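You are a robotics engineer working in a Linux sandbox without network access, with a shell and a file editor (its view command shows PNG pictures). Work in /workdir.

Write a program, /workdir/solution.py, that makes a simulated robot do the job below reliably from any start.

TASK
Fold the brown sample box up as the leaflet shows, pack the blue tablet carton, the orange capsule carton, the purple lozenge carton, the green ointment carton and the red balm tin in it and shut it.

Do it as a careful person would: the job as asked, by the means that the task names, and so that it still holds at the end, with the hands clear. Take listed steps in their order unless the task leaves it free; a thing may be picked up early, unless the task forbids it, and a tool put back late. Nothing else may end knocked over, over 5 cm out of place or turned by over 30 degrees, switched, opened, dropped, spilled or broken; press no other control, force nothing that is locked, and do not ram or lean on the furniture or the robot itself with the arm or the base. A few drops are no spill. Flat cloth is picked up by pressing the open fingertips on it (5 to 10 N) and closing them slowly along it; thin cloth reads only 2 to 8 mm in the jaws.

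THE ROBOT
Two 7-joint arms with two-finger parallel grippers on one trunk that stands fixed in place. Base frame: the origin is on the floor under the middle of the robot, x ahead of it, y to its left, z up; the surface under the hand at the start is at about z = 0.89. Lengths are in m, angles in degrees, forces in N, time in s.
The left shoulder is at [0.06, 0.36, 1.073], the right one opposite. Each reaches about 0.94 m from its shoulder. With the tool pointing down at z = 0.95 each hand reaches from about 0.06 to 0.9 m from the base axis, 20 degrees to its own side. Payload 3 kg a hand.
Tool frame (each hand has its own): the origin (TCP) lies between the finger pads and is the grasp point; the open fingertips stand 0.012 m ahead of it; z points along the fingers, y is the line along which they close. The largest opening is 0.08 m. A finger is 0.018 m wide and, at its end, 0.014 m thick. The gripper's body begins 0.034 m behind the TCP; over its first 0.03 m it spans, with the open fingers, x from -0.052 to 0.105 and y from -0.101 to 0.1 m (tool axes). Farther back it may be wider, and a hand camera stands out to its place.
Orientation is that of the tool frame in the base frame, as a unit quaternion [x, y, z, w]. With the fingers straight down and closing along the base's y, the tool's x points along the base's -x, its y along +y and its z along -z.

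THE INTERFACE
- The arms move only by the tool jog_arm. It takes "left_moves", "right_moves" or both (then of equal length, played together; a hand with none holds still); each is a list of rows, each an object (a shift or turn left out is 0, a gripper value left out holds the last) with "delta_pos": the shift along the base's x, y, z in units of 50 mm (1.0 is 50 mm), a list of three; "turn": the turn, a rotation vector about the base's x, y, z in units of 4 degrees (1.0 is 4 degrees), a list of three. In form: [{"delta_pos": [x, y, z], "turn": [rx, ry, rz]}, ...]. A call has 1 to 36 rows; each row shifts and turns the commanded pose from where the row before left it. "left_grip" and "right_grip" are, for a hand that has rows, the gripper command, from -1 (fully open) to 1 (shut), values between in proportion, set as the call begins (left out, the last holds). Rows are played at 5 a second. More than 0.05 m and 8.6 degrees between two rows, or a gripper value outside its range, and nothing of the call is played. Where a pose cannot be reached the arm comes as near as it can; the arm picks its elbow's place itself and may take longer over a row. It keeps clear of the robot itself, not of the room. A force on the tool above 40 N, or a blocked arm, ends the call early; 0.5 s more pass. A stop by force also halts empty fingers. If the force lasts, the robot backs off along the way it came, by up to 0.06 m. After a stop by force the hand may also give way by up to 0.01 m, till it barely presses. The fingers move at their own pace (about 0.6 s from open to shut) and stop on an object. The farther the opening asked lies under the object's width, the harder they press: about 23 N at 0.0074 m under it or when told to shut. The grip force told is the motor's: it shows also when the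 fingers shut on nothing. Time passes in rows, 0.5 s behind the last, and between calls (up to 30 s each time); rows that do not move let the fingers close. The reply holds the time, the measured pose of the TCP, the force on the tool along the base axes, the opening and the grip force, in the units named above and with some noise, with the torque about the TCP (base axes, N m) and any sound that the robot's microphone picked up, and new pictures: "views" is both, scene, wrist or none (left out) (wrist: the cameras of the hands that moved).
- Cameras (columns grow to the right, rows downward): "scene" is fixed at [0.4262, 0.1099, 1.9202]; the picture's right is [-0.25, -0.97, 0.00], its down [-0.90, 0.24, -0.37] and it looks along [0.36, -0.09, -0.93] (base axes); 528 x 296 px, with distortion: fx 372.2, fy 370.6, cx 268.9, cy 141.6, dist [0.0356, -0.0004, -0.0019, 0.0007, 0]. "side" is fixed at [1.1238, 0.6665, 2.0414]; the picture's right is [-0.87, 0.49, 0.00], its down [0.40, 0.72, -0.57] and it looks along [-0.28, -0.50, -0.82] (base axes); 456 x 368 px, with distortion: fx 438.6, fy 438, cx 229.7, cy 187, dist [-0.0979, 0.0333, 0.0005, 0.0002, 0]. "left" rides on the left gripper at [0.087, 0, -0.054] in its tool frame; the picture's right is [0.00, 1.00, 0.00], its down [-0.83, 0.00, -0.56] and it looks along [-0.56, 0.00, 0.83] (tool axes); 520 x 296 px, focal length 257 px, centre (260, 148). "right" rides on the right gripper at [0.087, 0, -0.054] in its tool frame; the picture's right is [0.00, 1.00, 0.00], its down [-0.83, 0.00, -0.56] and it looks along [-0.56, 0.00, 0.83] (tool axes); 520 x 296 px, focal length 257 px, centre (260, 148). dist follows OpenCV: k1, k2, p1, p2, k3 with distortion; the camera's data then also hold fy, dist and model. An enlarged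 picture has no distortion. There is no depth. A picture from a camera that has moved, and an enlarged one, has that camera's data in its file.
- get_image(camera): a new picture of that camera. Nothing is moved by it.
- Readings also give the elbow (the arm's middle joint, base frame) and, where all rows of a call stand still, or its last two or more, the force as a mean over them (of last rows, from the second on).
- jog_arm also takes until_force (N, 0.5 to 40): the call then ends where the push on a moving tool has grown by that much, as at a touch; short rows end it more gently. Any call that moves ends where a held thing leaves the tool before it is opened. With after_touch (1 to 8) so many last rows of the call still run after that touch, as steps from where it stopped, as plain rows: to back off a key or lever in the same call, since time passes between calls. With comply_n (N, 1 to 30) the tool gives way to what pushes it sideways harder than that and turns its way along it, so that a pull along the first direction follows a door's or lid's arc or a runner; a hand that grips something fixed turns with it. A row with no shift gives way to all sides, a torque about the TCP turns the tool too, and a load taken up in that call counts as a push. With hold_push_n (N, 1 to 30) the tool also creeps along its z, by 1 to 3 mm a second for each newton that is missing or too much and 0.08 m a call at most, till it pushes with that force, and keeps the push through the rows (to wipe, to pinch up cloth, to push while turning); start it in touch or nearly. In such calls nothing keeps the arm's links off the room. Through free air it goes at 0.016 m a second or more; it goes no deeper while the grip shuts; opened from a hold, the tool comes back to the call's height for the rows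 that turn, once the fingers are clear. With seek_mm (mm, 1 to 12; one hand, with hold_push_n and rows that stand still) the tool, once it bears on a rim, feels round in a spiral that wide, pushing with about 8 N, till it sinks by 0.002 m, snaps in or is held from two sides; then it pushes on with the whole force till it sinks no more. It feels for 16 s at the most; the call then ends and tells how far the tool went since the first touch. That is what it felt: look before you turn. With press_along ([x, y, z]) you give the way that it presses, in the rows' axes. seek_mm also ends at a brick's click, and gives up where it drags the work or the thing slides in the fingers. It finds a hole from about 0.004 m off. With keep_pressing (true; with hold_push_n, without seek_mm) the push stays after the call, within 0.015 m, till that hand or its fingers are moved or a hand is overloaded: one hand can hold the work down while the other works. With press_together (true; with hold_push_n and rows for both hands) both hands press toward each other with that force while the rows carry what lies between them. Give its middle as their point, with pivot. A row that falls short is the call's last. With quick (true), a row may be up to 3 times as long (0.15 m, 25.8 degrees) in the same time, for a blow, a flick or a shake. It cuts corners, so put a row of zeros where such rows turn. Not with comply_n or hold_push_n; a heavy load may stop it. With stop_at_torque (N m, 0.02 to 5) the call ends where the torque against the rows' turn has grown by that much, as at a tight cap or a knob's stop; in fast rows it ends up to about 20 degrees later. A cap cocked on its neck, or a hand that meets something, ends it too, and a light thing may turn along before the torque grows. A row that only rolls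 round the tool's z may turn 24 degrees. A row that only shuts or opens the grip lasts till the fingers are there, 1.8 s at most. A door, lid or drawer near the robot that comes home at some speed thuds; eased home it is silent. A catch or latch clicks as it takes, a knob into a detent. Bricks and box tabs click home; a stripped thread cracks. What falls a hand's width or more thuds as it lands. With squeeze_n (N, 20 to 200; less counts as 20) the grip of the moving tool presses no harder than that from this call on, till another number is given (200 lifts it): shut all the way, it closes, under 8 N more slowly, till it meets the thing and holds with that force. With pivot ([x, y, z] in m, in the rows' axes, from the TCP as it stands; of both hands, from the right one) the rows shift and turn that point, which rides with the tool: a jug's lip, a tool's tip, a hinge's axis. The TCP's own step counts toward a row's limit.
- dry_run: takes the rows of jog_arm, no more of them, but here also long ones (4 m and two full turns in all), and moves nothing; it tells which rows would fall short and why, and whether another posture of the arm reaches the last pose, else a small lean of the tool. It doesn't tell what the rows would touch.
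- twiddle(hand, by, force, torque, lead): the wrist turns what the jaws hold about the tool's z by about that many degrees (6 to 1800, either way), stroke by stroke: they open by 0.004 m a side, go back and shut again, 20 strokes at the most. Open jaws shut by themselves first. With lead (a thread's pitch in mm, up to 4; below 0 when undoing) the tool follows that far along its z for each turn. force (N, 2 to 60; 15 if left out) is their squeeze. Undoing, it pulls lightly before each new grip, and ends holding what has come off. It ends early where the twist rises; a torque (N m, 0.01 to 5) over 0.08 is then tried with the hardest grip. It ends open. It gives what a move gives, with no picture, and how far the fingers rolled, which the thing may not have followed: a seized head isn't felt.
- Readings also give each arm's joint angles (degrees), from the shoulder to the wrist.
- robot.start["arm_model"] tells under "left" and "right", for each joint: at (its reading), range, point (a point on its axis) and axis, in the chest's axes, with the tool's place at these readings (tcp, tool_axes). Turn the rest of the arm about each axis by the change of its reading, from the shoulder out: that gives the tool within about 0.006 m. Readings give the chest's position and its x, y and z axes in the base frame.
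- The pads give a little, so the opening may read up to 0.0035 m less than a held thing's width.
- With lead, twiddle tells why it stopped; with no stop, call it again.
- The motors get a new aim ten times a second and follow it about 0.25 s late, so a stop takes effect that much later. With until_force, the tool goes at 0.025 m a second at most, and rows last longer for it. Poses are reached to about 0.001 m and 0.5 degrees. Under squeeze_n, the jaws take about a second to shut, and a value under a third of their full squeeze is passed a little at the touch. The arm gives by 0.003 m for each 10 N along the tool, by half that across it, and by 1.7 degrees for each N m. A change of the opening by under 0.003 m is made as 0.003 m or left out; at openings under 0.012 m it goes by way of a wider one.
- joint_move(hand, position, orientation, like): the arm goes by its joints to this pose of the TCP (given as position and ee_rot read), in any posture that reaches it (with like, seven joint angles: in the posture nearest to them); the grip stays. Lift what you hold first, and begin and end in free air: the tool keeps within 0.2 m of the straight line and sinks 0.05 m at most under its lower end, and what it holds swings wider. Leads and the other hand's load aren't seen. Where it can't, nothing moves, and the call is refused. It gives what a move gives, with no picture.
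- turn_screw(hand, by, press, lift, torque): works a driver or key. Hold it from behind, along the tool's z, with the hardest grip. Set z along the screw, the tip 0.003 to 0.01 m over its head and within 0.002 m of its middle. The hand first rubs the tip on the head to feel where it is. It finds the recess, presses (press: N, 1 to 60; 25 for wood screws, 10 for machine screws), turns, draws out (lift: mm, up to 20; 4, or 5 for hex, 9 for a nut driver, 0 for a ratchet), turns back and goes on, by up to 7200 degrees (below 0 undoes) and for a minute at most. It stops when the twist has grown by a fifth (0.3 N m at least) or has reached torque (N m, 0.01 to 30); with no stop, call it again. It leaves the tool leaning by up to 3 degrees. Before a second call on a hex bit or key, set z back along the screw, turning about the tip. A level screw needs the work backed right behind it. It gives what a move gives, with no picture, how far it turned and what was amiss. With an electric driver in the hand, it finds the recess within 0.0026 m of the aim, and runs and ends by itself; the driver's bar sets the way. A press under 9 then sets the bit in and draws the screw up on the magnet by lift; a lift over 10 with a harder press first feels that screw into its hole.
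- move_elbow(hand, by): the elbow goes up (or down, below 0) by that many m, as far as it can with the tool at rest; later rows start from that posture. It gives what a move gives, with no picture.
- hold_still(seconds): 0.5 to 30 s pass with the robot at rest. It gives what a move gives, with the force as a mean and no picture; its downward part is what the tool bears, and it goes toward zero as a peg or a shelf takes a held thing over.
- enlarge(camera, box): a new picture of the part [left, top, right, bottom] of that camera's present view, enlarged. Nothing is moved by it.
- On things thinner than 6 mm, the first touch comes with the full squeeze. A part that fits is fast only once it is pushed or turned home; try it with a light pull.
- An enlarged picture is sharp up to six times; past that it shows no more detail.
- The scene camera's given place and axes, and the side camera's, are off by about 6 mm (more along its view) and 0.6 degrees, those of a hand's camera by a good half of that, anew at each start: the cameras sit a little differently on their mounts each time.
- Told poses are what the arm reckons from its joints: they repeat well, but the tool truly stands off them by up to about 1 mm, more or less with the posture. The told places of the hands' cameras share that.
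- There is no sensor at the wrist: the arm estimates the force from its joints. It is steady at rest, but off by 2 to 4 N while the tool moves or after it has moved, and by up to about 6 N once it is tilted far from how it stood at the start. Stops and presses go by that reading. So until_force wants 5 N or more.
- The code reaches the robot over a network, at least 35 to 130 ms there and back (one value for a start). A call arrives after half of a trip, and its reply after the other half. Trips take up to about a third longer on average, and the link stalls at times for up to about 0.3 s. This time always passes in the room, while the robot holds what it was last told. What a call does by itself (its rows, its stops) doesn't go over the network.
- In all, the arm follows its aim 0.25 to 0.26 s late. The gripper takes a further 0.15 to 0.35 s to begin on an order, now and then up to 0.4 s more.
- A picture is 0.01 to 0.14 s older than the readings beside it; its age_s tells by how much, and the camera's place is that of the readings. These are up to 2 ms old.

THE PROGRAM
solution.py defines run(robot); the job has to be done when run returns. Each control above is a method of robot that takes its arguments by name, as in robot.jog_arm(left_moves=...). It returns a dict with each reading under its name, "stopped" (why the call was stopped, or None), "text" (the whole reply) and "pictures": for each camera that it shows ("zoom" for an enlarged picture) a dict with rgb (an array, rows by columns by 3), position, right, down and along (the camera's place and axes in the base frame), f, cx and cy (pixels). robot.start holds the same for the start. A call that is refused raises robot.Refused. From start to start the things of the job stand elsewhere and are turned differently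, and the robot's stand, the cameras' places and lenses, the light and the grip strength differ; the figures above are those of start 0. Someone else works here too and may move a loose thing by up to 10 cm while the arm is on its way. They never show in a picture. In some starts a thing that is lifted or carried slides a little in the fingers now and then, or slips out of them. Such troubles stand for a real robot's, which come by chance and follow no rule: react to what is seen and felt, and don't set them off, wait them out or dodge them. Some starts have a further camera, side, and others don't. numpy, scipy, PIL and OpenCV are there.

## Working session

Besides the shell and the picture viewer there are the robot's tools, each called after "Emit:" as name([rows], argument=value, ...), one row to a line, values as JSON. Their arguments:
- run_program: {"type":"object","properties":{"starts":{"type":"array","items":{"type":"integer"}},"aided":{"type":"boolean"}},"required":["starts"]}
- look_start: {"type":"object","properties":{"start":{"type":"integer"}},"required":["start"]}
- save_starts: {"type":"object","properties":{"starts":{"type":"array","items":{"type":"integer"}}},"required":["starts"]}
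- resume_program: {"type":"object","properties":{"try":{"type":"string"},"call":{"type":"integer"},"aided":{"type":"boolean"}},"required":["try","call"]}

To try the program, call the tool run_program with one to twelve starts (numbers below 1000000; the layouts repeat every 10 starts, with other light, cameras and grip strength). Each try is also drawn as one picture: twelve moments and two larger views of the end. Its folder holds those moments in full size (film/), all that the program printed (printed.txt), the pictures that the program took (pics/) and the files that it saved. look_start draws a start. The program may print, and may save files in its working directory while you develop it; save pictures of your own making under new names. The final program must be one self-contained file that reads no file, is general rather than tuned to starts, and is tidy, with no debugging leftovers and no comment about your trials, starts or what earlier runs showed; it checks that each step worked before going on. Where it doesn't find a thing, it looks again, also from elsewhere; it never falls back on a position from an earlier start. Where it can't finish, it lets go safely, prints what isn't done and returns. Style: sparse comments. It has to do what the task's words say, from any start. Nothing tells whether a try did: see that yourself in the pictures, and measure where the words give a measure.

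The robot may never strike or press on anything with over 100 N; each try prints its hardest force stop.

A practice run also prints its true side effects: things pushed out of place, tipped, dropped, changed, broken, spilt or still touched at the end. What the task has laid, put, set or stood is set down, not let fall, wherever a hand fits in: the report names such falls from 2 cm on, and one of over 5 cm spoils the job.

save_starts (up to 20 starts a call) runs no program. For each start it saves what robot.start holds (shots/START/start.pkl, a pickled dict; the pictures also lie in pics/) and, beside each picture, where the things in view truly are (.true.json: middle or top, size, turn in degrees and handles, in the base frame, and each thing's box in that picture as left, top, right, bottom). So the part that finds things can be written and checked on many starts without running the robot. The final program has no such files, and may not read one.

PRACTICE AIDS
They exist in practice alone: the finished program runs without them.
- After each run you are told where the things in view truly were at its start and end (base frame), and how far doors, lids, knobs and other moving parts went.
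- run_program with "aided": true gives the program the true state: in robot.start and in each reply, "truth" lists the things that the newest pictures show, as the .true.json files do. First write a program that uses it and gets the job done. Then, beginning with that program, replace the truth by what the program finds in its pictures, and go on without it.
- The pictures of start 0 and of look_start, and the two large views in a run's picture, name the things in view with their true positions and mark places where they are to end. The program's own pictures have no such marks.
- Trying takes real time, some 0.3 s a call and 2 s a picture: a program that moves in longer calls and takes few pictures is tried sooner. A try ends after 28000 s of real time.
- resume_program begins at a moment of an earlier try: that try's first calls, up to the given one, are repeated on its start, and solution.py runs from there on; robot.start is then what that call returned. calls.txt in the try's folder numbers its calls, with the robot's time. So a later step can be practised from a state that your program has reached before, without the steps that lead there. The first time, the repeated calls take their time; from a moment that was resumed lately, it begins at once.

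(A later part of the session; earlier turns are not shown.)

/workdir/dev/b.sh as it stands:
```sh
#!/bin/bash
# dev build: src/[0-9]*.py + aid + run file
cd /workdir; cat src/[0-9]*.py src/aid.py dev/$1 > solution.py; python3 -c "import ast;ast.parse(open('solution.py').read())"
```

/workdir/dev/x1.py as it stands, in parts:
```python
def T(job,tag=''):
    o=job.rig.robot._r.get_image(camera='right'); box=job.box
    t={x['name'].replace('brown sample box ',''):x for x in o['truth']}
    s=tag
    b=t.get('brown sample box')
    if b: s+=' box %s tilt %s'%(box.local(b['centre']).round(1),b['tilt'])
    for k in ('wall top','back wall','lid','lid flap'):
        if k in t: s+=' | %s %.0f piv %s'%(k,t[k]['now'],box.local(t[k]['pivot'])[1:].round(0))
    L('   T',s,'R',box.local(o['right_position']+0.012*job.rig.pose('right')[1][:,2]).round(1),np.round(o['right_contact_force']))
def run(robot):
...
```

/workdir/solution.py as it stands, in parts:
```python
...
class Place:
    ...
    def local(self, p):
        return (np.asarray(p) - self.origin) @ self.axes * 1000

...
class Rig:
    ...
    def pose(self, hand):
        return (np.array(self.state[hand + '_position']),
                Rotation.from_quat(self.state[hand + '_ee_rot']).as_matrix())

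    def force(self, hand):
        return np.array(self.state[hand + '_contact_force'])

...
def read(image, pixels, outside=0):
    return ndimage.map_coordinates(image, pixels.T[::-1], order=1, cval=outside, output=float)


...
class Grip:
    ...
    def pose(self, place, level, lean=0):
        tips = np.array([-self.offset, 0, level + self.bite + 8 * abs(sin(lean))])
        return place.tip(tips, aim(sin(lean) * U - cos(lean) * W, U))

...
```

```bash
cd /workdir; cat src/50_fold.py
```

```text
# ------------------------------------------------------------------ folding

WORK = Place(0.62, 0.04, 0)
LID_WORK = Place(0.625, -0.08, 0)


def lid_axes(angle):
    """The lid's hinge, its direction and its outward normal when it has been pushed up by that angle."""
    back = min(angle * 0.92, 90)
    hinge = HALF_V * V + 1.5 * W + WALL * (cos(back) * V + sin(back) * W)
    return hinge, cos(angle) * V + sin(angle) * W, sin(angle) * V - cos(angle) * W


class Folding(Looking):
    def pressing(self, hand, pose, depth):
        """The pose pushed into the table; the arm gives outward under load, which is offset here."""
        p, R = pose
        return p - (W * depth + outward(hand, p) * 0.15 * max(depth, 0)) / 1000, R

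    def press(self, hand, pose_at, force):
        """Press with about that force. Gives the depth that it took."""
        rig = self.rig
        rig.move(hand, [pose_at(-6)], step=20)
        free = rig.force(hand)[2]
        rig.move(hand, [pose_at(9)], step=5)
        depth = np.clip(9 * force / max(rig.force(hand)[2] - free, 1), 9, 16)
        rig.move(hand, [pose_at(depth)], step=5)
        return depth

    def hold(self, spot, hand, pose, gap):
        """Bring the hand to its pose and pin the card down with the other one's fingertips."""
        helper, (u, v, R) = other(hand), spot

        def pinning(depth):
            return self.pressing(helper, self.box.tip(np.array([u, v, 2 + 9 * abs(R[2, 0])]), R), depth)

        waiting = np.maximum(pose[0], [-1, -1, TABLE + 0.1]), pose[1]
        self.approach({hand: waiting, helper: pinning(-40)}, {hand: gap, helper: 70})
        self.press(helper, pinning, 25)
        self.rig.move(hand, [pose])

    def let_go(self, hand):
        self.rig.move(hand, [self.rig.shifted(hand, 12 * W)], step=8)
        self.rig.move(hand, [self.rig.shifted(hand, 25 * W - 60 * self.rig.goal[hand][1][:, 2])])

    def pinch(self, hand, thickness):
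        if abs(self.rig.grip(hand, 0) - thickness) > 0.4 * thickness + 0.6:
            raise Trouble('the wall is not between the fingers')

    def release(self, hand):
        self.rig.grip(hand, 30)
        self.rig.move(hand, [self.rig.shifted(hand, 60 * W)], step=20)

    def slide(self, place):
        """Slide the box there by a wall that stands."""
        if self.box.angles['front'] > 70:
            held, thickness = (np.array([0, -70.5, 25]), aim(-W, -U)), 9.3
        else:
            held, thickness = (np.array([-HALF_U, -10, 25]), aim(-W, -V)), 2.7
        self.approach({'right': self.box.tip(held[0] + 45 * W, held[1])}, {'right': 38}, self.clearance())
        self.rig.move('right', [self.box.tip(*held)], step=20)
        self.pinch('right', thickness)
        self.rig.move('right', [place.tip(*held)], step=11, swing=2)
        self.box = self.box.at(place)
        self.release('right')

    def bring(self, place):
        self.repeat(lambda: self.slide(place), lambda: self.box.near(place, 25, 8))

    def fold_panel(self, name, hand, at, camera, over, spot):
        """Lift a flat panel by its edge, fold it over to the angle `over` and let the crease set."""
        rig, box = self.rig, self.box
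        _, out, distance, _ = box.PANELS[name]
        length = WALL if 'side' in name else 40
        hinge = out * distance + at * abs(np.cross(out, W))
        heel_at = length + 4 - 80

        def rolled(roll):
            return aim(sin(roll) * out - cos(roll) * W, camera)

        def across(roll):
            return cos(roll) * out + sin(roll) * W

        def heel(roll, gap, depth):
            mid = hinge + out * heel_at + W * (3 + max(0, 12 * sin(roll))) + across(roll) * gap / 2
            return self.pressing(hand, box.tip(mid, rolled(roll + 0.5 * (depth > 5))), depth)

        def toe(s, w, roll=-3):
            return box.tip(hinge + out * s + W * w - across(roll) * 40, rolled(roll))

        def face(angle, r):
            return np.array([r * cos(angle) + 1.5 * sin(angle), 1.5 + r * sin(angle) - 1.5 * cos(angle)])

        def span(angle):
            roll = 0
            for _ in range(12):
                d = face(angle, length) - [heel_at, 3 + max(0, 12 * sin(roll))]
                roll = np.degrees(np.arctan2(d[1], d[0])) - 0.25
            return roll, np.linalg.norm(d)

        passes = (7, 4.2, 37), (15, 10, 82)
        if box.angles[name] > 18:
            self.hold(spot, hand, toe(length + 7, length + 12), 80)
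            passes = passes[1:]
        else:
            # One finger presses inside the crease, the other grips the cut edge, and the hand rolls.
            self.hold(spot, hand, heel(-1.8, 80, -30), 80)
            press = self.press(hand, lambda depth: heel(-1.8, 80, depth), 21)
            rig.move(hand, [heel(-1.8, 74, press)], 62, squeeze_n=20)
            gap = rig.grip(hand, 62, 20) + 1
            error = (box.local(rig.pose(hand)[0]) - hinge) @ out + gap / 2 - length
            if gap < 64.5 or abs(error) > 6:
                raise Trouble(f'the edge of the {name} is not where it was seen')
            felt = hinge + out * error
            hinge, heel_at = hinge + out * (heel_at + 37 + gap / 2 - length), length - gap
            roll, gap = span(25)
            rig.move(hand, [heel(*span(a), press) for a in range(5, 26, 5)], gap - 7)
            rig.move(hand, [heel(roll, gap, 4), heel(roll, gap, -4)], step=6)
            rig.move(hand, [heel(roll, 76, -4)] * 2, 80)
            hinge = felt
            rig.sync(hand)
        # The edge now stands clear of the table, and the pad carries it on round.
        for start, below, stop in passes:
            rig.move(hand, [toe(length + 7, 14), toe(length + 6, face(start, length)[1] - below)], step=12)
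            rig.move(hand, [toe(*face(a, length) - [3, below]) for a in np.arange(start, stop + 1, 5)], step=5)
        rig.move(hand, [toe(*face(a, length - 12)) for a in np.linspace(90, over, 10)], step=5)
        rig.wait(10)
        rig.move(hand, [toe(*face(a, length - 12)) for a in np.linspace(over, 80, 6)]
                 + [toe(length / 2, length - 10), toe(length / 2, length + 25)], step=15)
        box.angles[name] = 0.61 * over - 6
        self.let_go(other(hand))

    def crease(self, name, least, *how):
        self.repeat(lambda: self.fold_panel(name, *how), lambda: self.box.angles[name] > least, name)

    def fold_sides(self):
        self.crease('near side', 70, 'right', 12, -V, 148, (25, 108, leaning('left', 25, -1)))
        self.bring(WORK)
        self.crease('far side', 70, 'left', -12, V, 148, (-25, -108, leaning('right', 25, -1)))

    def turn_ears(self, hand, ears):
        rig, box, end = self.rig, self.box, SIDE[hand]

        def swung(ear, angle, w=22):
            side = -1 if 'near' in ear else 1
            along = cos(angle) * end * V - sin(angle) * side * U
            return box.tip(np.array([side * HALF_U, end * 70.5, w]) + 41 * along, aim(-W, along))

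        ears = [ear for ear in ears if box.angles[ear] < 75]
        self.hold((0, -end * 163 + 11, leaning(other(hand), 45)), hand, swung(ears[0], 0, 80), 44)
        for ear in ears:
            start = np.clip(box.angles[ear], 0, 50)
            rig.travel({hand: swung(ear, start)}, {hand: 44 if start < 5 else 60}, clear=80)
            self.pinch(hand, 2.7)
            box.angles[ear] = max(start, 25)
            rig.move(hand, [swung(ear, a) for a in np.linspace(start, 144, 20)[1:]])
            rig.wait(10)
            if rig.opening(hand) < 1.2:
                raise Trouble(f'the {ear} slipped out')
            rig.move(hand, [swung(ear, a) for a in np.linspace(144, 85, 9)[1:]])
            rig.grip(hand, 20)
            box.angles[ear] = 85
            rig.move(hand, [rig.shifted(hand, 55 * W)], step=20)
        self.let_go(other(hand))

    def fold_ears(self):
        for hand, end in (('left', 'back'), ('right', 'front')):
            ears = f'near {end} ear', f'far {end} ear'
            self.bring(WORK)
            self.repeat(lambda: self.turn_ears(hand, ears), lambda: min(self.box.angles[ear] for ear in ears) > 75, *ears)

    def roll_front_wall(self):
        """Tip the box to get a finger under the front wall, roll that over the ears and pinch it home."""
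        rig, box = self.rig, self.box
        held = aim(-sin(20) * V - cos(20) * W, V)

        def holding(pitch, depth=0):
            R = turn(U, -pitch)
            p = R @ np.array([-HALF_U, 20 - HALF_V, 27]) + HALF_V * V
            return self.pressing('left', box.tip(p, R @ held), depth)

        def low(v):
            return box.tip(np.array([-77, v, 9]), leaning('right', 50))

        def outside(u, wall, top, inner, r):
            p, angle = np.array([u, -HALF_V, 1.5]), 0
            for bend, length in ((wall, WALL), (top, 7), (inner, r)):
                angle += bend
                p = p + length * (sin(angle) * W - cos(angle) * V)
            return p, -sin(angle) * V - cos(angle) * W

        def pushing(angle, off=0):
            past = max(angle - 90, 0)
            p, back = outside(-77, angle - past, 0.75 * past, 0.25 * past, 33)
            R = leaning('right', 50)
            return box.tip(p + back * (1.5 + off + 9 * abs(back @ R[:, 0])), R)

        def astride(inner_pad):
            return box.tip(np.asarray(inner_pad) - 23 * V, aim(-W, -U))

        def nudging(wall, top, inner, off=0):
            p, back = outside(48, wall, top, inner, 38)
            return astride(p + back * (1.5 + off) - 14 * V)

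        def propping(wall, tilt, gap, off=0):
            """The outer fingertip behind the wall, the inner one raised over its rolled edge."""
            p, back = outside(48, wall, 0, 0, -16)
            R = aim(sin(tilt) * V - cos(tilt) * W, -U)
            return box.tip(p + 3 * back - off * V + gap / 2 * (cos(tilt) * V + sin(tilt) * W), R)

        self.approach({'left': holding(0, -42), 'right': low(-200)}, {'left': 36, 'right': 0}, clear=80)
        rig.move('left', [holding(0)], step=20)
        self.pinch('left', 2.7)
        if box.angles['front'] < 25:
            rig.move('left', [holding(a) for a in (3, 6, 9)])
            rig.move('right', [low(-164)], step=10)
            rig.go({'left': [holding(a) for a in (6, 3, 0)], 'right': [pushing(a) for a in (13, 17, 22)]})
        rig.move('left', [holding(0, 8)], step=4)
        if box.angles['inner'] < 25:
            rig.move('right', [pushing(a) for a in range(25, 201, 5)])
            box.angles.update(front=50, top=54, inner=5)
            rig.wait(6)
            rig.move('right', [pushing(a) for a in np.linspace(200, 80, 9)[1:]] + [pushing(80, 35)])
            rig.travel({'right': nudging(45, 45, 8, 12)}, {'right': 46}, clear=120)
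            rig.move('right', [nudging(a, 50, 8) for a in range(45, 91, 5)], step=6)
            rig.move('right', [nudging(90, 65, 10), astride([48, -41, 52])], step=4)
        else:
            rig.travel({'right': propping(45, 35, 64, 16)}, {'right': 64}, clear=120)
            rig.move('right', [propping(a, 35, 64) for a in range(45, 91, 5)], step=6)
            rig.move('right', [propping(90, 35, 41)] * 2 + [propping(90, a, 41) for a in range(30, -1, -5)], 41)
        box.angles.update(front=51, top=56, inner=52)
        self.lock_tabs()
        box.angles.update(front=90, top=90, inner=90)
        rig.move('left', [holding(0)], step=4)
        rig.go({h: [rig.goal[h]] for h in HANDS}, dict.fromkeys(HANDS, 30), squeeze_n=200)
        rig.go({h: [rig.shifted(h, 70 * W)] for h in HANDS}, step=20)

    def lock_tabs(self):
        """Swing the inner wall down between the fingers, then push it into the slots with a light grip."""
        rig = self.rig

        def astride(gap, w):
            return self.box.tip(np.array([48, gap / 2 - 77 + 1.5 * (gap < 12), w]), aim(-W, -U))

        rig.move('right', [astride(41, 32)], 41, step=4, squeeze_n=200)
        rig.clicks = 0
        for gap, w in ((40, 24), (36, 16), (33, 10.5), (29, 7), (23, 7)):
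            rig.move('right', [astride(gap, w)] * 2, gap)
        for push in (14, 16, 18):
            rig.move('right', [astride(16, 7)] * 2, 16, squeeze_n=200)
            rig.move('right', [astride(10, 7)] * 2, 0)
            rig.grip('right', 0, 20)
            rig.move('right', [astride(10, 7 - push)] * 2, step=2)
            rig.move('right', [astride(10, 6)], step=5)
            if rig.clicks >= 2:
                return
        raise Trouble('the tabs did not click into their slots')

    def seat_front_wall(self):
        def above(depth):
            return self.pressing('right', self.box.tip(np.array([0, -64, 50]), aim(-W, -V)), depth)

        self.approach({'right': above(-20)}, {'right': 70}, clear=80)
        self.rig.move('right', [above(-4), above(15)], step=4)
        self.rig.wait(1)
        self.rig.move('right', [above(-5), above(-40)], step=10)
        self.slide(LID_WORK)

    def fold_front_wall(self):
        self.bring(WORK)
        self.repeat(self.roll_front_wall, lambda: self.box.angles['front'] > 70, 'front')
        self.repeat(self.seat_front_wall, lambda: self.box.near(LID_WORK, 25, 8))

    def wall_grip(self, pitch=0, depth=0):
        """The right hand astride the front wall, with the box tipped toward it."""
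        R = turn(U, pitch)
        return self.pressing('right', self.box.tip(R @ np.array([-45, 5, 25]) - 75.5 * V, R @ aim(-W, -U)), depth)

    def hold_wall(self, pose, gap):
        """Bring the left hand to its pose and take the front wall with the right one."""
        self.approach({'right': self.wall_grip(0, -45), 'left': pose}, {'right': 36, 'left': gap}, self.clearance())
        self.rig.move('right', [self.wall_grip()], step=20)
        self.pinch('right', 9.3)

    def push_lid_up(self, place, seconds, fully):
        """Get a finger behind the lid and push it up; if `fully`, on till the back wall meets the sides."""
        rig, box = self.rig, self.box
        length, first = 138 if box.angles['flap'] > 25 else 177, max(box.lid() - 5, 16)

        def low(out):
            return box.tip(np.array([-45, 121 + length + out, 10]), leaning('left', 50))

        def behind(angle, down=0):
            """At the lid's edge, or that share of the way down to its hinge."""
            hinge, along, out = lid_axes(angle)
            R = leaning('left', 50 + 12 * down)
            inset = np.interp(angle, (13, 45), (6, 23))
            if angle < 40:
                return box.tip(hinge - 45 * U + length * along + 1.5 * out - 9 * R[:, 0] + inset * R[:, 2], R)
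            return box.tip(hinge - 45 * U + (length - inset) * (1 - down) * along + out * (1.5 + 9 * abs(out @ R[:, 0])), R)

        if first > 16:
            p, R = behind(first)
            self.hold_wall((p + 0.05 * box.axes[:, 1], R), 0)
        else:
            # Tipping the box lifts the lid's edge off the table.
            self.hold_wall(low(46), 0)
            rig.move('right', [self.wall_grip(a) for a in (2, 4, 6)])
            rig.move('left', [low(-5)], step=10)
            rig.go({'right': [self.wall_grip(a) for a in (4, 2, 0)], 'left': [behind(a) for a in (9, 11, 13)]})
        sliding = [behind(100, down) for down in np.linspace(0, 1, 15)] * fully
        rig.move('right', [self.wall_grip(0, 6)], step=3)
        rig.move('left', [behind(a) for a in np.arange(100, first, -3)[::-1]] + sliding, step=12)
        rig.wait(seconds)
        rig.move('left', sliding[::-2] + [behind(a) for a in range(96, 39, -4)])
        box.angles.update(back=48 if fully else 40, lid=9)
        rig.move('left', [rig.shifted('left', 70 * V)])
        rig.travel({'left': (np.array([0.55, 0.4, 1.12]), leaning('left', 30))}, clear=130)
        rig.move('right', [self.wall_grip()], step=3)
        self.box = box.at(place)
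        rig.move('right', [self.wall_grip()], step=10, swing=2)
        self.release('right')

    def press_lid_back(self):
        rig, box = self.rig, self.box

        def against(angle, off=0):
            hinge, along, out = lid_axes(angle)
            return box.tip(hinge + (45 + angle) * along - (1.5 + off + 9 * sin(angle)) * out, leaning('left', 0))

        self.hold_wall(against(box.lid(), 25), 70)
        rig.move('right', [self.wall_grip(0, 6)], step=3)
        rig.move('left', [against(a) for a in np.linspace(box.lid(), 0, 12)] + [against(0, -4)], step=10)
        rig.wait(12)
        box.angles.update(back=3, lid=1)
        rig.move('left', [against(0, 70)], step=10)
        rig.move('right', [self.wall_grip()], step=3)
        self.release('right')

    def fold_back_wall(self):
        self.repeat(lambda: self.push_lid_up(LID_WORK, 1, True), lambda: self.box.lid() > 30, 'back', 'lid')

    def fold_lid(self):
        """The flap and the wings need the table behind them, so the lid is laid back for them."""
        self.repeat(self.press_lid_back, lambda: self.box.lid() < 14, 'back', 'lid')
        self.bring(LID_WORK)
        self.crease('flap', 40, 'left', 45, U, 100, (-60, 195, aim(U - W, U)))
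        for name, u in (('near wing', 25), ('far wing', -25)):
            self.bring(LID_WORK)
            self.crease(name, 84, 'left', 223, V, 157, (u, 140, leaning('right', 25, -1)))
        self.bring(LID_WORK)
        self.repeat(lambda: self.push_lid_up(WORK, 7, False), lambda: self.box.lid() > 42, 'back', 'lid')

    def tuck_lid_in(self):
        """The left hand cups the lid and backs the box while the right one tucks the flap in."""
        rig, box, R = self.rig, self.box, leaning('right', 62)

        def ahead(v, w):
            """The right fingertips in front of the box, with their upper edge at v, w."""
            return box.tip(np.array([0, v, w]) - 9 * R[:, 0], R)

        def pinning(depth):
            return self.pressing('right', ahead(-70.5 + 18 * cos(62), 50 + 18 * sin(62)), depth)

        def cupping(angle, back=0):
            """One finger on the lid; late in the swing the other one holds the back wall upright."""
            tilt = np.interp(angle, (132, 155, 165, 180), (55, 33, 27, 17))
            forward = sin(tilt) * W - cos(tilt) * V
            hinge, along, out = lid_axes(angle)
            p = hinge + np.interp(angle, (70, 95, 120), (115, 55, 60)) * along
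            p = p + out * (1.5 + 7 * abs(out @ forward)) - 43 * forward
            heel = (p - 36 * forward) @ V - HALF_V - 1.5
            p = p - along * np.interp(angle, (120, 132), (0, heel)) / min(along @ V, -0.5)
            return box.tip(p + back * V, aim(-sin(tilt) * V - cos(tilt) * W, -U))

        def tucking(lid, flap, give):
            hinge, along, _ = lid_axes(lid)
            _, down, out = lid_axes(lid + flap)
            p = hinge + (138 - give) * along + 1.5 * out
            p = p + 40 * down + 11 * R[:, 0] if lid + flap < 242 else p + 29 * down
            return ahead(*p[1:])

        self.approach({'right': ahead(-110, 90), 'left': cupping(52, back=45)}, {'right': 50, 'left': 72}, clear=130)
        rig.move('right', [pinning(-20)], step=20)
        self.press('right', pinning, 15)
        rig.move('left', [cupping(a) for a in range(51, 151, 3)], step=12)
        box.angles.update(back=60, lid=35)
        rig.wait(5)
        rig.move('right', [pinning(-6)], step=4)
        rig.move('right', [ahead(-110, 78), tucking(156, 53, -20)], step=12)
        rig.move('left', [cupping(a) for a in range(152, 159, 2)])
        for flap, give in ((53, 0), (55, 4), (65, 5), (75, 5), (85, 5), (95, 5), (105, 5), (110, 5)):
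            rig.move('right', [tucking(156.5, flap, give)], step=3)
        rig.go({'left': [cupping(a) for a in (160, 162, 164)],
                'right': [tucking(157.5, 110, 5), tucking(158.5, 109, 5), tucking(159.5, 108, 5)]})
        for a in (167, 170, 173):
            rig.move('left', [cupping(a)], step=2)
        for _ in range(3):
            rig.move('right', [rig.shifted('right', -5 * V)], step=2)
        rig.move('right', [ahead(-130, 80)], step=8)
        rig.move('left', [cupping(a) for a in (177, 180)], step=3)
        rig.wait(10)
        box.angles.update(back=88, lid=92, flap=88)
        rig.grip('left', 80)
        self.let_go('left')

    def close_lid(self):
        self.repeat(lambda: self.push_lid_up(WORK, 7, True), lambda: self.box.lid() > 44, 'back', 'lid')
        self.bring(WORK)
        self.tuck_lid_in()

    def shut_lid(self):
        self.repeat(self.close_lid, lambda: self.box.lid() > 174, 'back', 'lid', 'flap')
```

```bash
cd /workdir; cat src/40_look.py src/60_pack.py src/70_run.py src/aid.py
```

```text
# ------------------------------------------------------------------ looking

SHIFTS = 0 * U, 0 * U, 40 * U + 70 * V, -20 * U - 70 * V
FARTHEST = {'left': 1.1, 'right': 0.92}
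SEARCH = {'left': [(0.93, 0.22), (0.75, 0.48), (0.78, 0.2), (0.8, 0.0), (0.93, 0.4)],
          'right': [(0.73, -0.32), (0.66, -0.3), (0.7, -0.05), (0.85, -0.25), (0.72, -0.5)]}


def leaning(hand, lean, camera=1):
    """Fingers tilted toward the box from the hand's own side, closing along u, camera on top (1) or below (-1)."""
    return aim(-SIDE[hand] * sin(lean) * V - cos(lean) * W, -SIDE[hand] * camera * V)


class Looking:
    """Keeps track of the box and the samples with the hands' cameras."""

    def __init__(self, robot):
        self.rig = Rig(robot)
        self.cameras = {hand: Camera() for hand in HANDS}
        self.box = Box(0.68, 0, 0)
        self.views = []

    def view(self, hand):
        return View(self.cameras[hand], self.rig.robot.get_image(camera=hand)['pictures'][hand], self.rig.opening(hand))

    def views_from(self, poses):
        with suppress(OutOfReach):
            self.rig.travel(poses, dict.fromkeys(poses, 80), self.clearance(160))
        return [self.view(hand) for hand in poses]

    def clearance(self, least=100):
        """Heights to travel at; only the left hand has the lid in its way."""
        return {'left': max((self.box.corners()[:, 2].max() - TABLE) * 1000 + 55, least), 'right': least}

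    def settle(self, box, hinges):
        folded = [name for name, angle in box.angles.items() if angle > 0 or name in hinges]
        for _ in range(2 if hinges else 1):
            for hinge in hinges:
                box = box.scanned(self.views, hinge)
            box, agreed = box.fitted(self.views, folded)
        return agreed, box

    def survey(self, shift):
        self.rig.park({h: (np.minimum(self.box.point(shift + [0, 62 + 260 * SIDE[h], 230]), [0.74, 1, 2]), leaning(h, 58))
                       for h in HANDS}, self.clearance(160))
        self.views = [self.view(hand) for hand in HANDS]

    def look(self, *hinges):
        """Find the box from both its ends, and how far those hinges are folded."""
        for shift in SHIFTS:
            before = self.box
            self.survey(shift)
            agreed, box = self.settle(before, hinges)
            if agreed < 0.85:
                agreed, box = max((agreed, box), self.settle(before.searched(self.views).fitted(self.views)[0], hinges),
                                  key=lambda found: found[0])
            if agreed > 0.55:
                self.box = box
            if agreed > 0.7 and box.near(before, 60, 25):
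                return
        raise Trouble('the box is not to be seen in any shape that I know')

    def calibrate(self):
        """Work out how the cameras sit on their mounts, from four pictures of the flat blank."""
        for shift in SHIFTS:
            self.survey(shift)
            self.box, _ = self.box.searched(self.views).fitted(self.views)
            close = self.views_from({h: (np.minimum(self.box.point([-20, 62 + 170 * SIDE[h], 170]), [0.7, 1, 2]),
                                         aim(-W, -U)) for h in HANDS})
            self.box, agreed = self.box.fitted(self.views + close, cameras=list(self.cameras.values()))
            if agreed > 0.8:
                return
            for camera in self.cameras.values():
                camera.error = np.zeros(6)
        raise Trouble('the flat box is not to be seen')

    def confirm(self, *hands):
        for beyond in (self.box.overhang(self.view(hand)) for hand in hands):
            if np.sum(beyond > 7) > 18 + 0.2 * len(beyond) or np.sum(abs(beyond) < 7) < 0.15 * len(beyond) - 3:
                raise Trouble('the box is not where it was')

    def approach(self, poses, grips, clear=100):
        self.rig.travel(poses, grips, clear)
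        self.confirm(*poses)

    def sight(self, item, views, where=lambda place: True):
        """Tells whether the sample shows in those views, and notes its place."""
        found = [(score, place) for view in views for score, place in item.sightings(view)
                 if score > 0.5 and where(place) and place.origin[0] < FARTHEST[item.hand]]
        if not found:
            return False
        # In the box, a neighbour's white stripe can pass for its own.
        packed = item.place and self.box.holds(item.place)
        _, place = max(found, key=lambda found: found[0] + (0.15 if packed and found[1].near(item.place, 8, 360) else 0))
        level = 3 if self.box.holds(place) else 2 if item.place and not place.near(item.place, 25, 360) else item.level
        item.lay(place, level)
        item.seen, item.upset = True, False
        return True

    def find(self, item):
        for x, y in ([item.place.origin[:2]] if item.place else []) + SEARCH[item.hand]:
            pose = np.array([np.clip(x - 0.14, 0.45, 0.78), y, TABLE + 0.235]), aim(sin(10) * U - cos(10) * W, -U)
            views = self.views_from({item.hand: pose})
            if self.sight(item, views):
                return views
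        raise Trouble(f'the {item.name} is not to be seen')

    def inspect(self, item):
        """Look at a sample from three sides, since it may lie tilted or turned over."""
        for _ in range(3):
            before, views = item.place, []
            over = Place(np.clip(before.origin[0], 0.5, 0.78), before.origin[1], 0)
            height = self.clearance(215)[item.hand] - 75
            for yaw in (0, 120, 240):
                views += self.views_from({item.hand: over.tip(height * W, aim(-W, turn(W, yaw * SIDE[item.hand]) @ U))})
            score, *pose = item.posed(views, self.box)
            if score > 0.08:
                item.settle(self.box, *pose)
            else:
                self.find(item)
            if item.place.near(before, 70 if score > 0.08 else 20, 360):
                item.seen = True
                return
        raise Trouble(f'the {item.name} is not where it seems to be')

    def back_off(self):
        """Set down what is held, open what is pinched and draw both hands back the way that their fingers point."""
        rig = self.rig
        for hand in HANDS:
            height = (rig.goal[hand][0][2] - TABLE) * 1000
            if 15 < rig.opening(hand) < 60 and rig.state[hand + '_grip_force'] > 12 and height > 30:
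                with suppress(Trouble):
                    rig.move(hand, [rig.shifted(hand, (20 - height) * W)], step=5, until_force=7, holding=True)
            for _ in range(3):
                with suppress(Trouble):
                    if rig.opening(hand) > 1.5:
                        rig.move(hand, [rig.shifted(hand, 2 * W)] * 4, rig.opening(hand) + 10)
                    if rig.goal[hand][0][2] < TABLE + 0.2:
                        rig.move(hand, [rig.shifted(hand, 4 * W - 10 * rig.goal[hand][1][:, 2]),
                                        rig.shifted(hand, 15 * W - 70 * rig.goal[hand][1][:, 2])], step=10)
                    break

    def repeat(self, step, done, *hinges, tries=4):
        """Do the step and look, until it has worked."""
        for _ in range(tries):
            if done():
                return
            try:
                step()
            except Trouble as trouble:
                print('Trying again:', trouble)
                self.back_off()
            self.look(*hinges)
        if not done():
            raise Trouble(f'it did not work in {tries} tries')


# ------------------------------------------------------------------ packing

STAGES = {'purple': (0.8, 0.54), 'green': (0.69, 0.44)}
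STAGE = 0.78, -0.115
LEANS = {'left': (0, *range(15, 56, 5)), 'right': (0, 15, -15, 20, -20, 25, 30)}
CARRY = 59


class Packing(Folding):
    def __init__(self, robot):
        super().__init__(robot)
        self.samples = samples()

    def grip_for(self, item, short=0):
        """The plainest grip that the arm reaches and the hand has room for."""
        ways = [(0, 0), (90, 0), (45, 0), (135, 0)] if item.round else [(0, 0), (0, 0.33), (0, -0.33), (90, 0)]
        grips = [Grip(item, lean, turned, part, play) for lean in LEANS[item.hand] for turned, part in ways for play in (16, 9)
                 if not (turned and (item.pitch or item.lying[0] > 74))]
        grips = [grip for grip in grips if self.rig.stretch(item.hand, grip.short(0)) < REACH]
        if not grips:
            raise Trouble(f'the {item.name} is out of reach')
        things = np.vstack([self.box.edges()] + [each.points() for each in self.samples if each.place and each is not item])
        return min(grips, key=lambda grip: grip.hits(things, short) + (abs(grip.lean) - abs(grips[0].lean)) / 10)

    def hover(self, item):
        """Bring the open hand over the sample, following it until it is seen right below."""
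        there = False
        for _ in range(5):
            grip, before = self.grip_for(item, 70), item.place
            self.rig.travel({item.hand: grip.short(70)}, {item.hand: grip.gap}, self.clearance(110))
            if not self.sight(item, [self.view(item.hand)], lambda place: place.near(before, 130, 360)):
                if there:
                    return
                self.find(item)
                there = item.place.near(before, 15, 10)
            elif item.place.near(before, 15, 10):
                return
        raise Trouble(f'the {item.name} is not where it seems to be')

    def locate(self, item):
        if item.upset:
            self.inspect(item)
        if not item.upset:
            item.upset = True
            self.hover(item)

    def step_over(self, hand, pose, gap):
        """Straight there if the wrist has little to turn, else by way of a safe height."""
        little = np.trace(pose[1].T @ self.rig.goal[hand][1]) > 1 + 2 * cos(25)
        self.rig.travel({hand: pose}, {hand: gap}, 0 if little else self.clearance(110))

    def take(self, item, grip):
        rig, hand = self.rig, item.hand
        item.seen, item.upset = False, True
        self.step_over(hand, grip.short(70), grip.gap)
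        rig.move(hand, [grip.short(25)], step=20)
        rig.move(hand, [grip.short(0)], step=5, until_force=8)
        if rig.pose(hand)[0][2] > grip.short(5)[0][2] or not -4 < rig.grip(hand, 0, 25) - grip.width < 2.5:
            raise Trouble(f'the {item.name} is not between the fingers')
        item.dropped = True
        lifted = rig.shifted(hand, 25 * W - 15 * sin(grip.lean) * grip.place.axes[:, 0])
        rig.move(hand, [rig.within_reach(hand, lifted)], step=10, holding=True)

    def way(self, item, start, end):
        """The places to pass: square over a wall, and for the left hand round the far side of the lid."""
        def rank(place):
            return -999 if self.box.holds(place) else SIDE[item.hand] * self.box.local(place.origin)[1]

        u, v, _ = item.spots[0]
        stops = [(175, 300), (175, 70), (148, v)] if item.hand == 'left' else [(u, -125)]
        stops = [Place(*self.box.point([*stop, 0])[:2], self.box.yaw + item.heading) for stop in stops]
        low, high = sorted((rank(start), rank(end)))
        return sorted((stop for stop in stops if low < rank(stop) < high and self.box.walled()),
                      key=rank, reverse=bool(rank(start) > rank(end))) + [end]

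    def carry(self, item, grip, start, end):
        rig, level = self.rig, CARRY if self.box.walled() else 25
        for place in self.way(item, start, end):
            try:
                path = rig.route(item.hand, grip.pose(place, level, grip.lean), level + grip.bite + 12)
                rig.move(item.hand, path, step=25, holding=True)
            finally:
                p, R = rig.pose(item.hand)
                item.place = Place(*(p + grip.offset * R[:, 0] / 1000)[:2], place.yaw)
            if rig.opening(item.hand) < grip.width - 6:
                raise Slipped(f'the {item.name} slipped out')

    def set_down(self, item, grip, place, level, lean=0):
        rig, hand = self.rig, item.hand
        rig.move(hand, [grip.pose(place, level + 12, lean)], step=10, holding=True)
        rig.move(hand, [grip.pose(place, level - 2 + min(4 - grip.bite, -4), lean)], step=2, holding=True,
                 until_force=10 if item.pitch else 5)
        rig.grip(hand, grip.width + 5)
        item.place, item.level, item.dropped = place, level, False
        rig.move(hand, [rig.within_reach(hand, rig.shifted(hand, 45 * W))], step=10)

    def stage(self, item):
        return Place(*STAGES.get(item.colour, STAGE), item.heading)

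    def bring_near(self, item, grip):
        """What lies tilted, hemmed in or far away is first laid where an upright hand can take it."""
        upset, stage = item.upset, self.stage(item)
        level = np.clip(grip.lean - (item.pitch + 110) % 180 + 110, -20, max(grip.lean, 40))
        lean = next((lean for lean in np.linspace(level, grip.lean, 8)
                     if self.rig.stretch(item.hand, grip.pose(stage, 15, lean)) < REACH), grip.lean)
        self.take(item, grip)
        self.carry(item, grip, grip.place, stage)
        self.set_down(item, grip, stage, 0, lean)
        item.upset = upset

    def fetch(self, item):
        self.locate(item)
        if not self.staged(item):
            self.bring_near(item, self.grip_for(item))
            self.locate(item)

    def staged(self, item):
        return item.seen and item.place.near(self.stage(item), 30, 360)

    def lay_out(self):
        """Find the samples, and fetch those that the raised lid would put out of reach."""
        self.calibrate()
        views = []
        for item in sorted(self.samples, key=lambda item: item.hand, reverse=True):
            if not self.sight(item, views, lambda place: place.origin[1] * SIDE[item.hand] > 0):
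                views = self.find(item)
        for item in self.samples:
            if item.hand == 'left':
                self.repeat(lambda: self.fetch(item), lambda: self.staged(item), tries=7)

    def put_in(self, item, grip):
        rig, hand, box = self.rig, item.hand, self.box
        upset, stage = item.upset, self.stage(item)
        lowered, laid = (Place(*box.point(spot)[:2], box.yaw + item.heading) for spot in item.spots[:2])
        self.take(item, grip)
        self.carry(item, grip, grip.place, lowered)
        try:
            self.confirm(hand)
            touched = rig.move(hand, [grip.pose(place, 8) for place in (lowered, laid)], step=5, until_force=7, holding=True)
            if touched and rig.pose(hand)[0][2] > grip.pose(laid, 14)[0][2]:
                raise Trouble(f'something is in the way of the {item.name}')
        except Slipped:
            raise
        except Trouble:
            self.carry(item, grip, lowered, stage)
            self.set_down(item, grip, stage, 0)
            raise
        self.set_down(item, grip, laid, 3)
        item.upset = upset

    def push(self, item, start, end):
        rig, hand, box = self.rig, item.hand, self.box
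        way, R = unit(end - start), aim(-W, turn(W, item.heading) @ U)
        reach = (item.lying[0] / 2 + 9) * abs(way @ R[:, 0]) + (item.lying[1] / 2 + 12) * abs(way @ R[:, 1])
        behind = start - (reach + 6) * way
        item.place, item.seen = Place(*box.point(end)[:2], item.place.yaw), False
        self.step_over(hand, box.tip(behind + 50 * W, R), 0)
        rig.move(hand, [box.tip(behind + 22 * W, R)], step=10)
        rig.move(hand, [box.tip(behind + 6 * W, R), box.tip(end - reach * way + 6 * W, R),
                        box.tip(end - (reach + 5) * way + 6 * W, R)], step=4, until_force=7)
        rig.move(hand, [rig.shifted(hand, 45 * W)], step=15)

    def lies(self, item, low, high):
        """Whether it was laid flat and square in the box with its middle between those spots."""
        p = self.box.local(item.place.origin)[:2]
        square = item.round or abs((item.place.yaw - self.box.yaw - item.heading + 90) % 180 - 90) < 12
        return (square and not item.pitch and not item.dropped and item.level < 9
                and all(p > np.minimum(low, high)[:2] - item.slack) and all(p < np.maximum(low, high)[:2] + item.slack))

    def in_place(self, item):
        return self.lies(item, item.spots[2], item.spots[2])

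    def clear_of_lid(self, item):
        u, v, w = self.box.local(item.points()).T
        return max(abs(u)) < 89 and -61 < min(v) and max(v) < 73 and max(w) < 47

    def stow(self, item, good):
        _, laid, end = item.spots
        self.locate(item)
        if good(item):
            return
        if not self.lies(item, laid, end):
            if not self.grip_for(item).plain:
                self.bring_near(item, self.grip_for(item))
                self.locate(item)
            if not self.grip_for(item).plain:
                return
            self.put_in(item, self.grip_for(item))
            self.locate(item)
        for axis in (V, U):
            start = self.box.local(item.place.origin) + 3 * W
            if self.lies(item, laid, end) and (end - start) @ axis * np.sign((end - laid) @ axis) > 2.5:
                self.push(item, start, start + axis * (end - start))
        self.rig.move(item.hand, [self.rig.shifted(item.hand, 50 * W)], step=20)

    def stowed(self, item, good):
        return (item.seen or not item.upset and self.sight(item, self.views[1:], self.box.holds)) and good(item)

    def pack(self):
        """Each in turn, and then all once more to see that the lid will clear them."""
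        for good, item in itertools.product((self.in_place, self.clear_of_lid), self.samples):
            self.bring(WORK)
            item.seen = False
            try:
                self.repeat(lambda: self.stow(item, good), lambda: self.stowed(item, good), tries=7)
            except Trouble:
                if not (item.seen and self.box.holds(item.place)):
                    raise Trouble(f'the {item.name} is not in the box')


def run(robot):
    job = Packing(robot)
    steps = [('finding the things', job.lay_out), ('the side walls', job.fold_sides), ('the ears', job.fold_ears),
             ('the front wall', job.fold_front_wall), ('the back wall', job.fold_back_wall),
             ("the lid's flap and wings", job.fold_lid), ('packing', job.pack), ('shutting the lid', job.shut_lid)]
    for i, (_, step) in enumerate(steps):
        try:
            step()
        except (Trouble, robot.Refused) as trouble:
            job.back_off()
            print(f'Stopped: {trouble}. Not done: ' + ', '.join(name for name, _ in steps[i:]) + '.')
            return
    print('The box is folded, packed and shut.')


# ---------------------------------------------------------------- dev only
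import sys as _sys, pickle as _pickle
np.set_printoptions(suppress=True,precision=4,linewidth=200)
_SH={'left side':'near side','right side':'far side','left front ear':'near front ear','right front ear':'far front ear','left back ear':'near back ear','right back ear':'far back ear','front wall':'front','wall top':'top','inner wall':'inner','back wall':'back','lid':'lid','lid flap':'flap','left lid wing':'near wing','right lid wing':'far wing'}
_ab=lambda k:''.join(w[0] for w in k.split()) if ' ' in k else k
PROBE=False; _J=[None]; _T={}; _F=open('log.txt','w',buffering=1); _print=print; _N=[0]; _ALL=[]
def L(*a): _print(*a,file=_F)
def print(*a): _print(*a); L('#####',*a)
def _who():
    f=_sys._getframe(2); out=[]
    while f and len(out)<2:
        n=f.f_code.co_name
        if n not in('g','survey','go','move','grip','travel','wait','view','<lambda>','<listcomp>','<dictcomp>','views_from','repeat','w'): out.append('%s:%d'%(n,f.f_lineno))
        f=f.f_back
    return '<'.join(out)
class Ears:
    def __init__(s,r):
        s._r=r; s.start=dict(r.start); s.Refused=r.Refused; s.start.setdefault('arm_model',{h:{'point':[[0.06,0.36*SIDE[h],0]]} for h in HANDS})
    def __getattr__(s,n):
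        f=getattr(s._r,n)
        def g(**k):
            o=f(**k); _N[0]+=1; box=_J[0].box
            t='%d t=%.0f %s'%(_N[0],o.get('clock',0),_who())
            if n=='get_image':
                T={x['name'].replace('brown sample box ',''):x for x in o.get('truth') or []}; _T.update(T); _ALL.append((_N[0],k['camera'],T))
                t+=' PIC '+k['camera']+' '+' '.join('%s=%.0f'%(_ab(_SH[x]),T[x]['now']) for x in _SH if x in T and abs(T[x]['now'])>1)
                if 'brown sample box' in T: b=T['brown sample box']; t+=' BOX %s %.0f'%(box.local(b['centre'])[:2].round(1),b['yaw']-box.yaw)+(' TILT %s'%b['tilt'] if b['tilt'] else '')
                for it in _J[0].samples:
                    if it.name in T: x=T[it.name]; t+=' %s%s%.0f'%(it.colour[:3],box.local(x['centre']).round().astype(int),x['yaw'])+('T%s'%x['tilt'] if x['tilt'] else '')
            else:
                for h in HANDS:
                    if n!='jog_arm' or h+'_moves' in k:
                        R=Rotation.from_quat(o[h+'_ee_rot']).as_matrix()
                        t+=' | %s %s F%s o%.1f g%.0f'%(h[0].upper(),box.local(o[h+'_position']+0.012*R[:,2]).round(1),(np.array(o[h+'_contact_force'])@box.axes).round().astype(int),o[h+'_opening']*1000,o[h+'_grip_force'])
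            if 'park' in t: t+=' J '+' '.join(str(np.round(o[h+'_joint angles']).astype(int)) for h in HANDS)+' '+n
            if n=='jog_arm' and PROBE:
                a,b=(np.array(o[h+'_position']) for h in HANDS)
                if max(a[2],b[2])<1.03 and np.linalg.norm(a-b)<0.22:
                    for d in (-box.axes[:,1],unit((b-a)*[1,1,0])):
                        x=s._r.dry_run(left_moves=[{'delta_pos':(d*0.08).tolist()}]*7)['text']; _N[0]+=1
                        m=re.search(r'row (\d+): the arm would meet',x); t+=' M%s'%(int(m.group(1))*4-4 if m else '+')
            L(t)
            for l in o.get('text','').split('\n'):
                if n!='get_image' and l.strip() and not l.startswith(('left_','right_','clock','chest','truth','stops so far')) and 'joints allow' not in l and 'as was asked' not in l: L('   !',l[:250])
            return o
        return g
_init=Looking.__init__
def _i(s,r): _J[0]=s; _init(s,Ears(r))
Looking.__init__=_i
def _wrap(cls,name,after):
    f=getattr(cls,name)
    def w(s,*a,**k):
        r=f(s,*a,**k); after(s,r,*a); return r
    setattr(cls,name,w)
def _looked(s,r,*a):
    b=_T.get('brown sample box')
    L('LOOK',s.box.origin[:2],'%.1f'%s.box.yaw,'true at',b and (s.box.local(b['centre'])[:2].round(1),round(b['yaw']-s.box.yaw,1)),' '.join('%s=%.0f'%(_ab(k),v) for k,v in s.box.angles.items() if abs(v)>1))
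    _pickle.dump((_N[0],[*s.box.origin[:2],s.box.yaw],s.box.angles,{h:(c.white,c.error) for h,c in s.cameras.items()},[(it.place and [*it.place.origin[:2],it.place.yaw],it.level) for it in s.samples]),open('state_%04d.pkl'%_N[0],'wb'))
    _pickle.dump(_ALL,open('truth.pkl','wb'))
_wrap(Looking,'look',_looked)
_wrap(Looking,'calibrate',lambda s,r:(L('CAL',[(c.white.round(3),c.error.round(2)) for c in s.cameras.values()]),_looked(s,r)))
_wrap(Looking,'settle',lambda s,r,*a:L('   settle %.2f'%r[0]))
_wrap(Box,'overhang',lambda s,r,v:L('   overhang n=%d beyond=%.2f on=%.2f'%(len(r),np.mean(r>7) if len(r) else 0,np.mean(abs(r)<7) if len(r) else 0)))
def _seen(s,r,it,*a):
    t=_T.get(it.name)
    L('   SIGHT',it.colour,r,r and (it.place.origin[:2].round(3),round(it.place.yaw),it.level),r and t and ('true at',it.place.local(t['centre'])[:2].round(1),round((t['yaw']-it.place.yaw+90)%180-90)),_SC[:]); _SC.clear()
_wrap(Looking,'sight',_seen)
def _posed(s,r,views,box):
    t=_T.get(s.name); sc,mid,ax=r
    L('   POSED',s.colour,'%.2f'%sc,mid.round(1),'x',ax[:,0].round(2),'z',ax[:,2].round(2),'TRUE',t and (box.local(t['centre']).round(1),round(t['yaw']-box.yaw),t['tilt']))
    _pickle.dump((_N[0],s.name,[*s.place.origin[:2],s.place.yaw],[*box.origin[:2],box.yaw],box.angles,{h:(c.white,c.error) for h,c in _J[0].cameras.items()},t),open('posed_%04d.pkl'%_N[0],'wb'))
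_wrap(Sample,'posed',_posed)
_wrap(Sample,'settle',lambda s,r,*a:L('   LAID',s.colour,s.place.origin[:2].round(3),round(s.place.yaw),'level %.1f pitch %.0f'%(s.level,s.pitch),s.lying,'upset',s.upset))
_SC=[]; _sg=Sample.sightings
def _s(s,v):
    for r in _sg(s,v): _SC.append(round(float(r[0]),2)); yield r
Sample.sightings=_s
def restore(job,state):
    n,b,angles,cams,items=state; _N[0]=n
    job.box=Box(*b,angles)
    for h,(w,e) in cams.items(): job.cameras[h].white,job.cameras[h].error=np.array(w),np.array(e)
    for it,(p,l) in zip(job.samples,items): it.place,it.level=p and Place(*p),l
```

```bash
cd /workdir; python3 - <<'E'
s=open('dev/x1.py').read()
s=s.replace("box.local(o['right_position']+0.012*job.rig.pose('right')[1][:,2]).round(1),np.round(o['right_contact_force'])","box.local(job.rig.pose('right')[0]+0.012*job.rig.pose('right')[1][:,2]).round(1),np.round(job.rig.force('right')),'L',np.round(job.rig.force('left'))")
open('dev/x1.py','w').write(s)
E
cat dev/st75.py dev/x1.py > dev/rx.py; head -c 300 dev/st75.py; dev/b.sh rx.py; tail -n 40 solution.py | cut -c1-160
```

```text
STATE=(605, [0.6196385333876646, 0.040187858579638885, -0.4806788769992481], {'base': 0.0, 'front': 86.11, 'top': 89.87, 'inner': 90.0, 'back': 42.55, 'lid': 8.34, 'flap': 52.43, 'near side': 90.75, 'near wing': 92.63, 'near front ear': 86.26, 'near back ear': 87.27, 'far side': 89.75, 'far wing': 9_wrap(Sample,'settle',lambda s,r,*a:L('   LAID',s.colour,s.place.origin[:2].round(3),round(s.place.yaw),'level %.1f pitch %.0f'%(s.level,s.pitch),s.lying,'upset
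_SC=[]; _sg=Sample.sightings
def _s(s,v):
    for r in _sg(s,v): _SC.append(round(float(r[0]),2)); yield r
Sample.sightings=_s
def restore(job,state):
    n,b,angles,cams,items=state; _N[0]=n
    job.box=Box(*b,angles)
    for h,(w,e) in cams.items(): job.cameras[h].white,job.cameras[h].error=np.array(w),np.array(e)
    for it,(p,l) in zip(job.samples,items): it.place,it.level=p and Place(*p),l
STATE=(605, [0.6196385333876646, 0.040187858579638885, -0.4806788769992481], {'base': 0.0, 'front': 86.11, 'top': 89.87, 'inner': 90.0, 'back': 42.55, 'lid': 8.
def T(job,tag=''):
    o=job.rig.robot._r.get_image(camera='right'); box=job.box
    t={x['name'].replace('brown sample box ',''):x for x in o['truth']}
    s=tag
    b=t.get('brown sample box')
    if b: s+=' box %s tilt %s'%(box.local(b['centre']).round(1),b['tilt'])
    for k in ('wall top','back wall','lid','lid flap'):
        if k in t: s+=' | %s %.0f piv %s'%(k,t[k]['now'],box.local(t[k]['pivot'])[1:].round(0))
    L('   T',s,'R',box.local(job.rig.pose('right')[0]+0.012*job.rig.pose('right')[1][:,2]).round(1),np.round(job.rig.force('right')),'L',np.round(job.rig.force(
def run(robot):
    job=Packing(robot); restore(job,STATE)
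    rig, box, R = job.rig, job.box, leaning('right', 62)
    def ahead(v, w): return box.tip(np.array([0, v, w]) - 9 * R[:, 0], R)
    def pinning(depth): return job.pressing('right', ahead(-70.5 + 18 * cos(62), 50 + 18 * sin(62)), depth)
    def cupping(angle, back=0):
        tilt = np.interp(angle, (132, 155, 165, 180), (55, 33, 27, 17))
        forward = sin(tilt) * W - cos(tilt) * V
        hinge, along, out = lid_axes(angle)
        p = hinge + np.interp(angle, (70, 95, 120), (115, 55, 60)) * along
        p = p + out * (1.5 + 7 * abs(out @ forward)) - 43 * forward
        heel = (p - 36 * forward) @ V - HALF_V - 1.5
        p = p - along * np.interp(angle, (120, 132), (0, heel)) / min(along @ V, -0.5)
        return box.tip(p + back * V, aim(-sin(tilt) * V - cos(tilt) * W, -U))
    rig.travel({'right': ahead(-110, 90), 'left': cupping(52, back=45)}, {'right': 50, 'left': 72}, clear=130)
    rig.move('right', [pinning(-20)], step=20)
    job.press('right', pinning, 15)
    rig.move('left', [cupping(a) for a in range(51, 73, 3)], step=12); T(job,'72')
    for a in range(78,151,6):
        rig.move('left', [cupping(a-3),cupping(a)], step=12); T(job,str(a))
```

Emit:
resume_program(try="054_start75", call=605, aided=true)

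```text
start 75: the program ran to its end; ended at 1389 s after 33 calls; force stops 0; side effects: sb box lid is still touched; sb box flap is still touched; picture: runs/056_start75/film.png
truly, at the start (base frame, m): brown sample box middle [0.671, -0.022, 0.891], turned 12.0 degrees; blue tablet carton middle [0.62, -0.293, 0.903], turned -108.0 degrees; brown sample box inside top [0.67, -0.02, 0.893], turned 12.0 degrees; orange capsule carton middle [0.691, -0.316, 0.903], turned -108.0 degrees; purple lozenge carton middle [0.917, 0.295, 0.903], turned -171.0 degrees; green ointment carton middle [0.93, 0.211, 0.904], turned -171.0 degrees; red balm tin middle [0.763, -0.339, 0.903], turned -108.0 degrees; brown sample box lid flap middle [0.615, 0.251, 0.891], turned to 0.0 degrees (shut 90.0, open 0.0); brown sample box lid middle [0.633, 0.164, 0.891], turned to -0.0 degrees (shut 90.0, open 0.0); brown sample box left lid wing middle [0.524, 0.145, 0.891], turned to 0.0 degrees (shut 90.0, open 0.0); brown sample box right lid wing middle [0.74, 0.189, 0.891], turned to 0.0 degrees (shut 90.0, open 0.0); brown sample box back wall middle [0.651, 0.074, 0.891], turned to -0.0 degrees (shut 90.0, open 0.0); brown sample box left back ear middle [0.534, 0.049, 0.891], turned to 0.0 degrees (shut 90.0, open 0.0); brown sample box right back ear middle [0.769, 0.097, 0.891], turned to 0.0 degrees (shut 90.0, open 0.0); brown sample box left front ear middle [0.573, -0.144, 0.891], turned to -0.0 degrees (shut 90.0, open 0.0); steel sample tray middle [0.691, -0.316, 0.896], turned -108.0 degrees
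truly, at the end (base frame, m): brown sample box middle [0.62, 0.002, 0.891], turned -1.0 degrees; blue tablet carton middle [0.556, 0.033, 0.902], turned -91.0 degrees; brown sample box inside top [0.62, 0.004, 0.893], turned -1.0 degrees; orange capsule carton middle [0.601, 0.036, 0.902], turned -91.0 degrees; purple lozenge carton middle [0.666, 0.051, 0.902], turned 178.0 degrees; green ointment carton middle [0.589, -0.032, 0.903], turned -177.0 degrees; red balm tin middle [0.665, 0.001, 0.902], turned -109.0 degrees; brown sample box wall top middle [0.619, -0.069, 0.939], turned to 88.9 degrees (shut 90.0, open 0.0); brown sample box inner wall middle [0.619, -0.065, 0.916], turned to 90.2 degrees (shut 90.0, open 0.0); brown sample box front wall middle [0.619, -0.072, 0.915], turned to 89.4 degrees (shut 90.0, open 0.0); brown sample box back wall middle [0.621, 0.076, 0.915], turned to 90.6 degrees (shut 90.0, open 0.0); brown sample box lid middle [0.62, 0.038, 0.996], turned to 32.5 degrees (shut 90.0, open 0.0); brown sample box left back ear middle [0.55, 0.074, 0.915], turned to 90.1 degrees (shut 90.0, open 0.0); brown sample box right back ear middle [0.691, 0.072, 0.915], turned to 90.1 degrees (shut 90.0, open 0.0); brown sample box left side middle [0.523, 0.004, 0.915], turned to 89.2 degrees (shut 90.0, open 0.0); brown sample box right side middle [0.717, 0.001, 0.915], turned to 89.1 degrees (shut 90.0, open 0.0)
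truly, parts that move: brown sample box lid flap turns from 90 (shut) to 0 (open) degrees: 0 at the start, 0 to 54.9 on the way, 54.8 at the end; brown sample box lid turns from 90 (shut) to 0 (open) degrees: -0 at the start, -0 to 32.5 on the way, 32.5 at the end; brown sample box left lid wing turns from 90 (shut) to 0 (open) degrees: 0 at the start, 0 to 92.8 on the way, 92.7 at the end; brown sample box right lid wing turns from 90 (shut) to 0 (open) degrees: 0 at the start, 0 to 93.3 on the way, 93.3 at the end; brown sample box back wall turns from 90 (shut) to 0 (open) degrees: -0 at the start, -0 to 90.6 on the way, 90.6 at the end; brown sample box left back ear turns from 90 (shut) to 0 (open) degrees: 0 at the start, 0 to 90.1 on the way, 90.1 at the end; brown sample box right back ear turns from 90 (shut) to 0 (open) degrees: 0 at the start, 0 to 90.1 on the way, 90.1 at the end; brown sample box left front ear turns from 90 (shut) to 0 (open) degrees: -0 at the start, -0 to -0 on the way, -0 at the end
```

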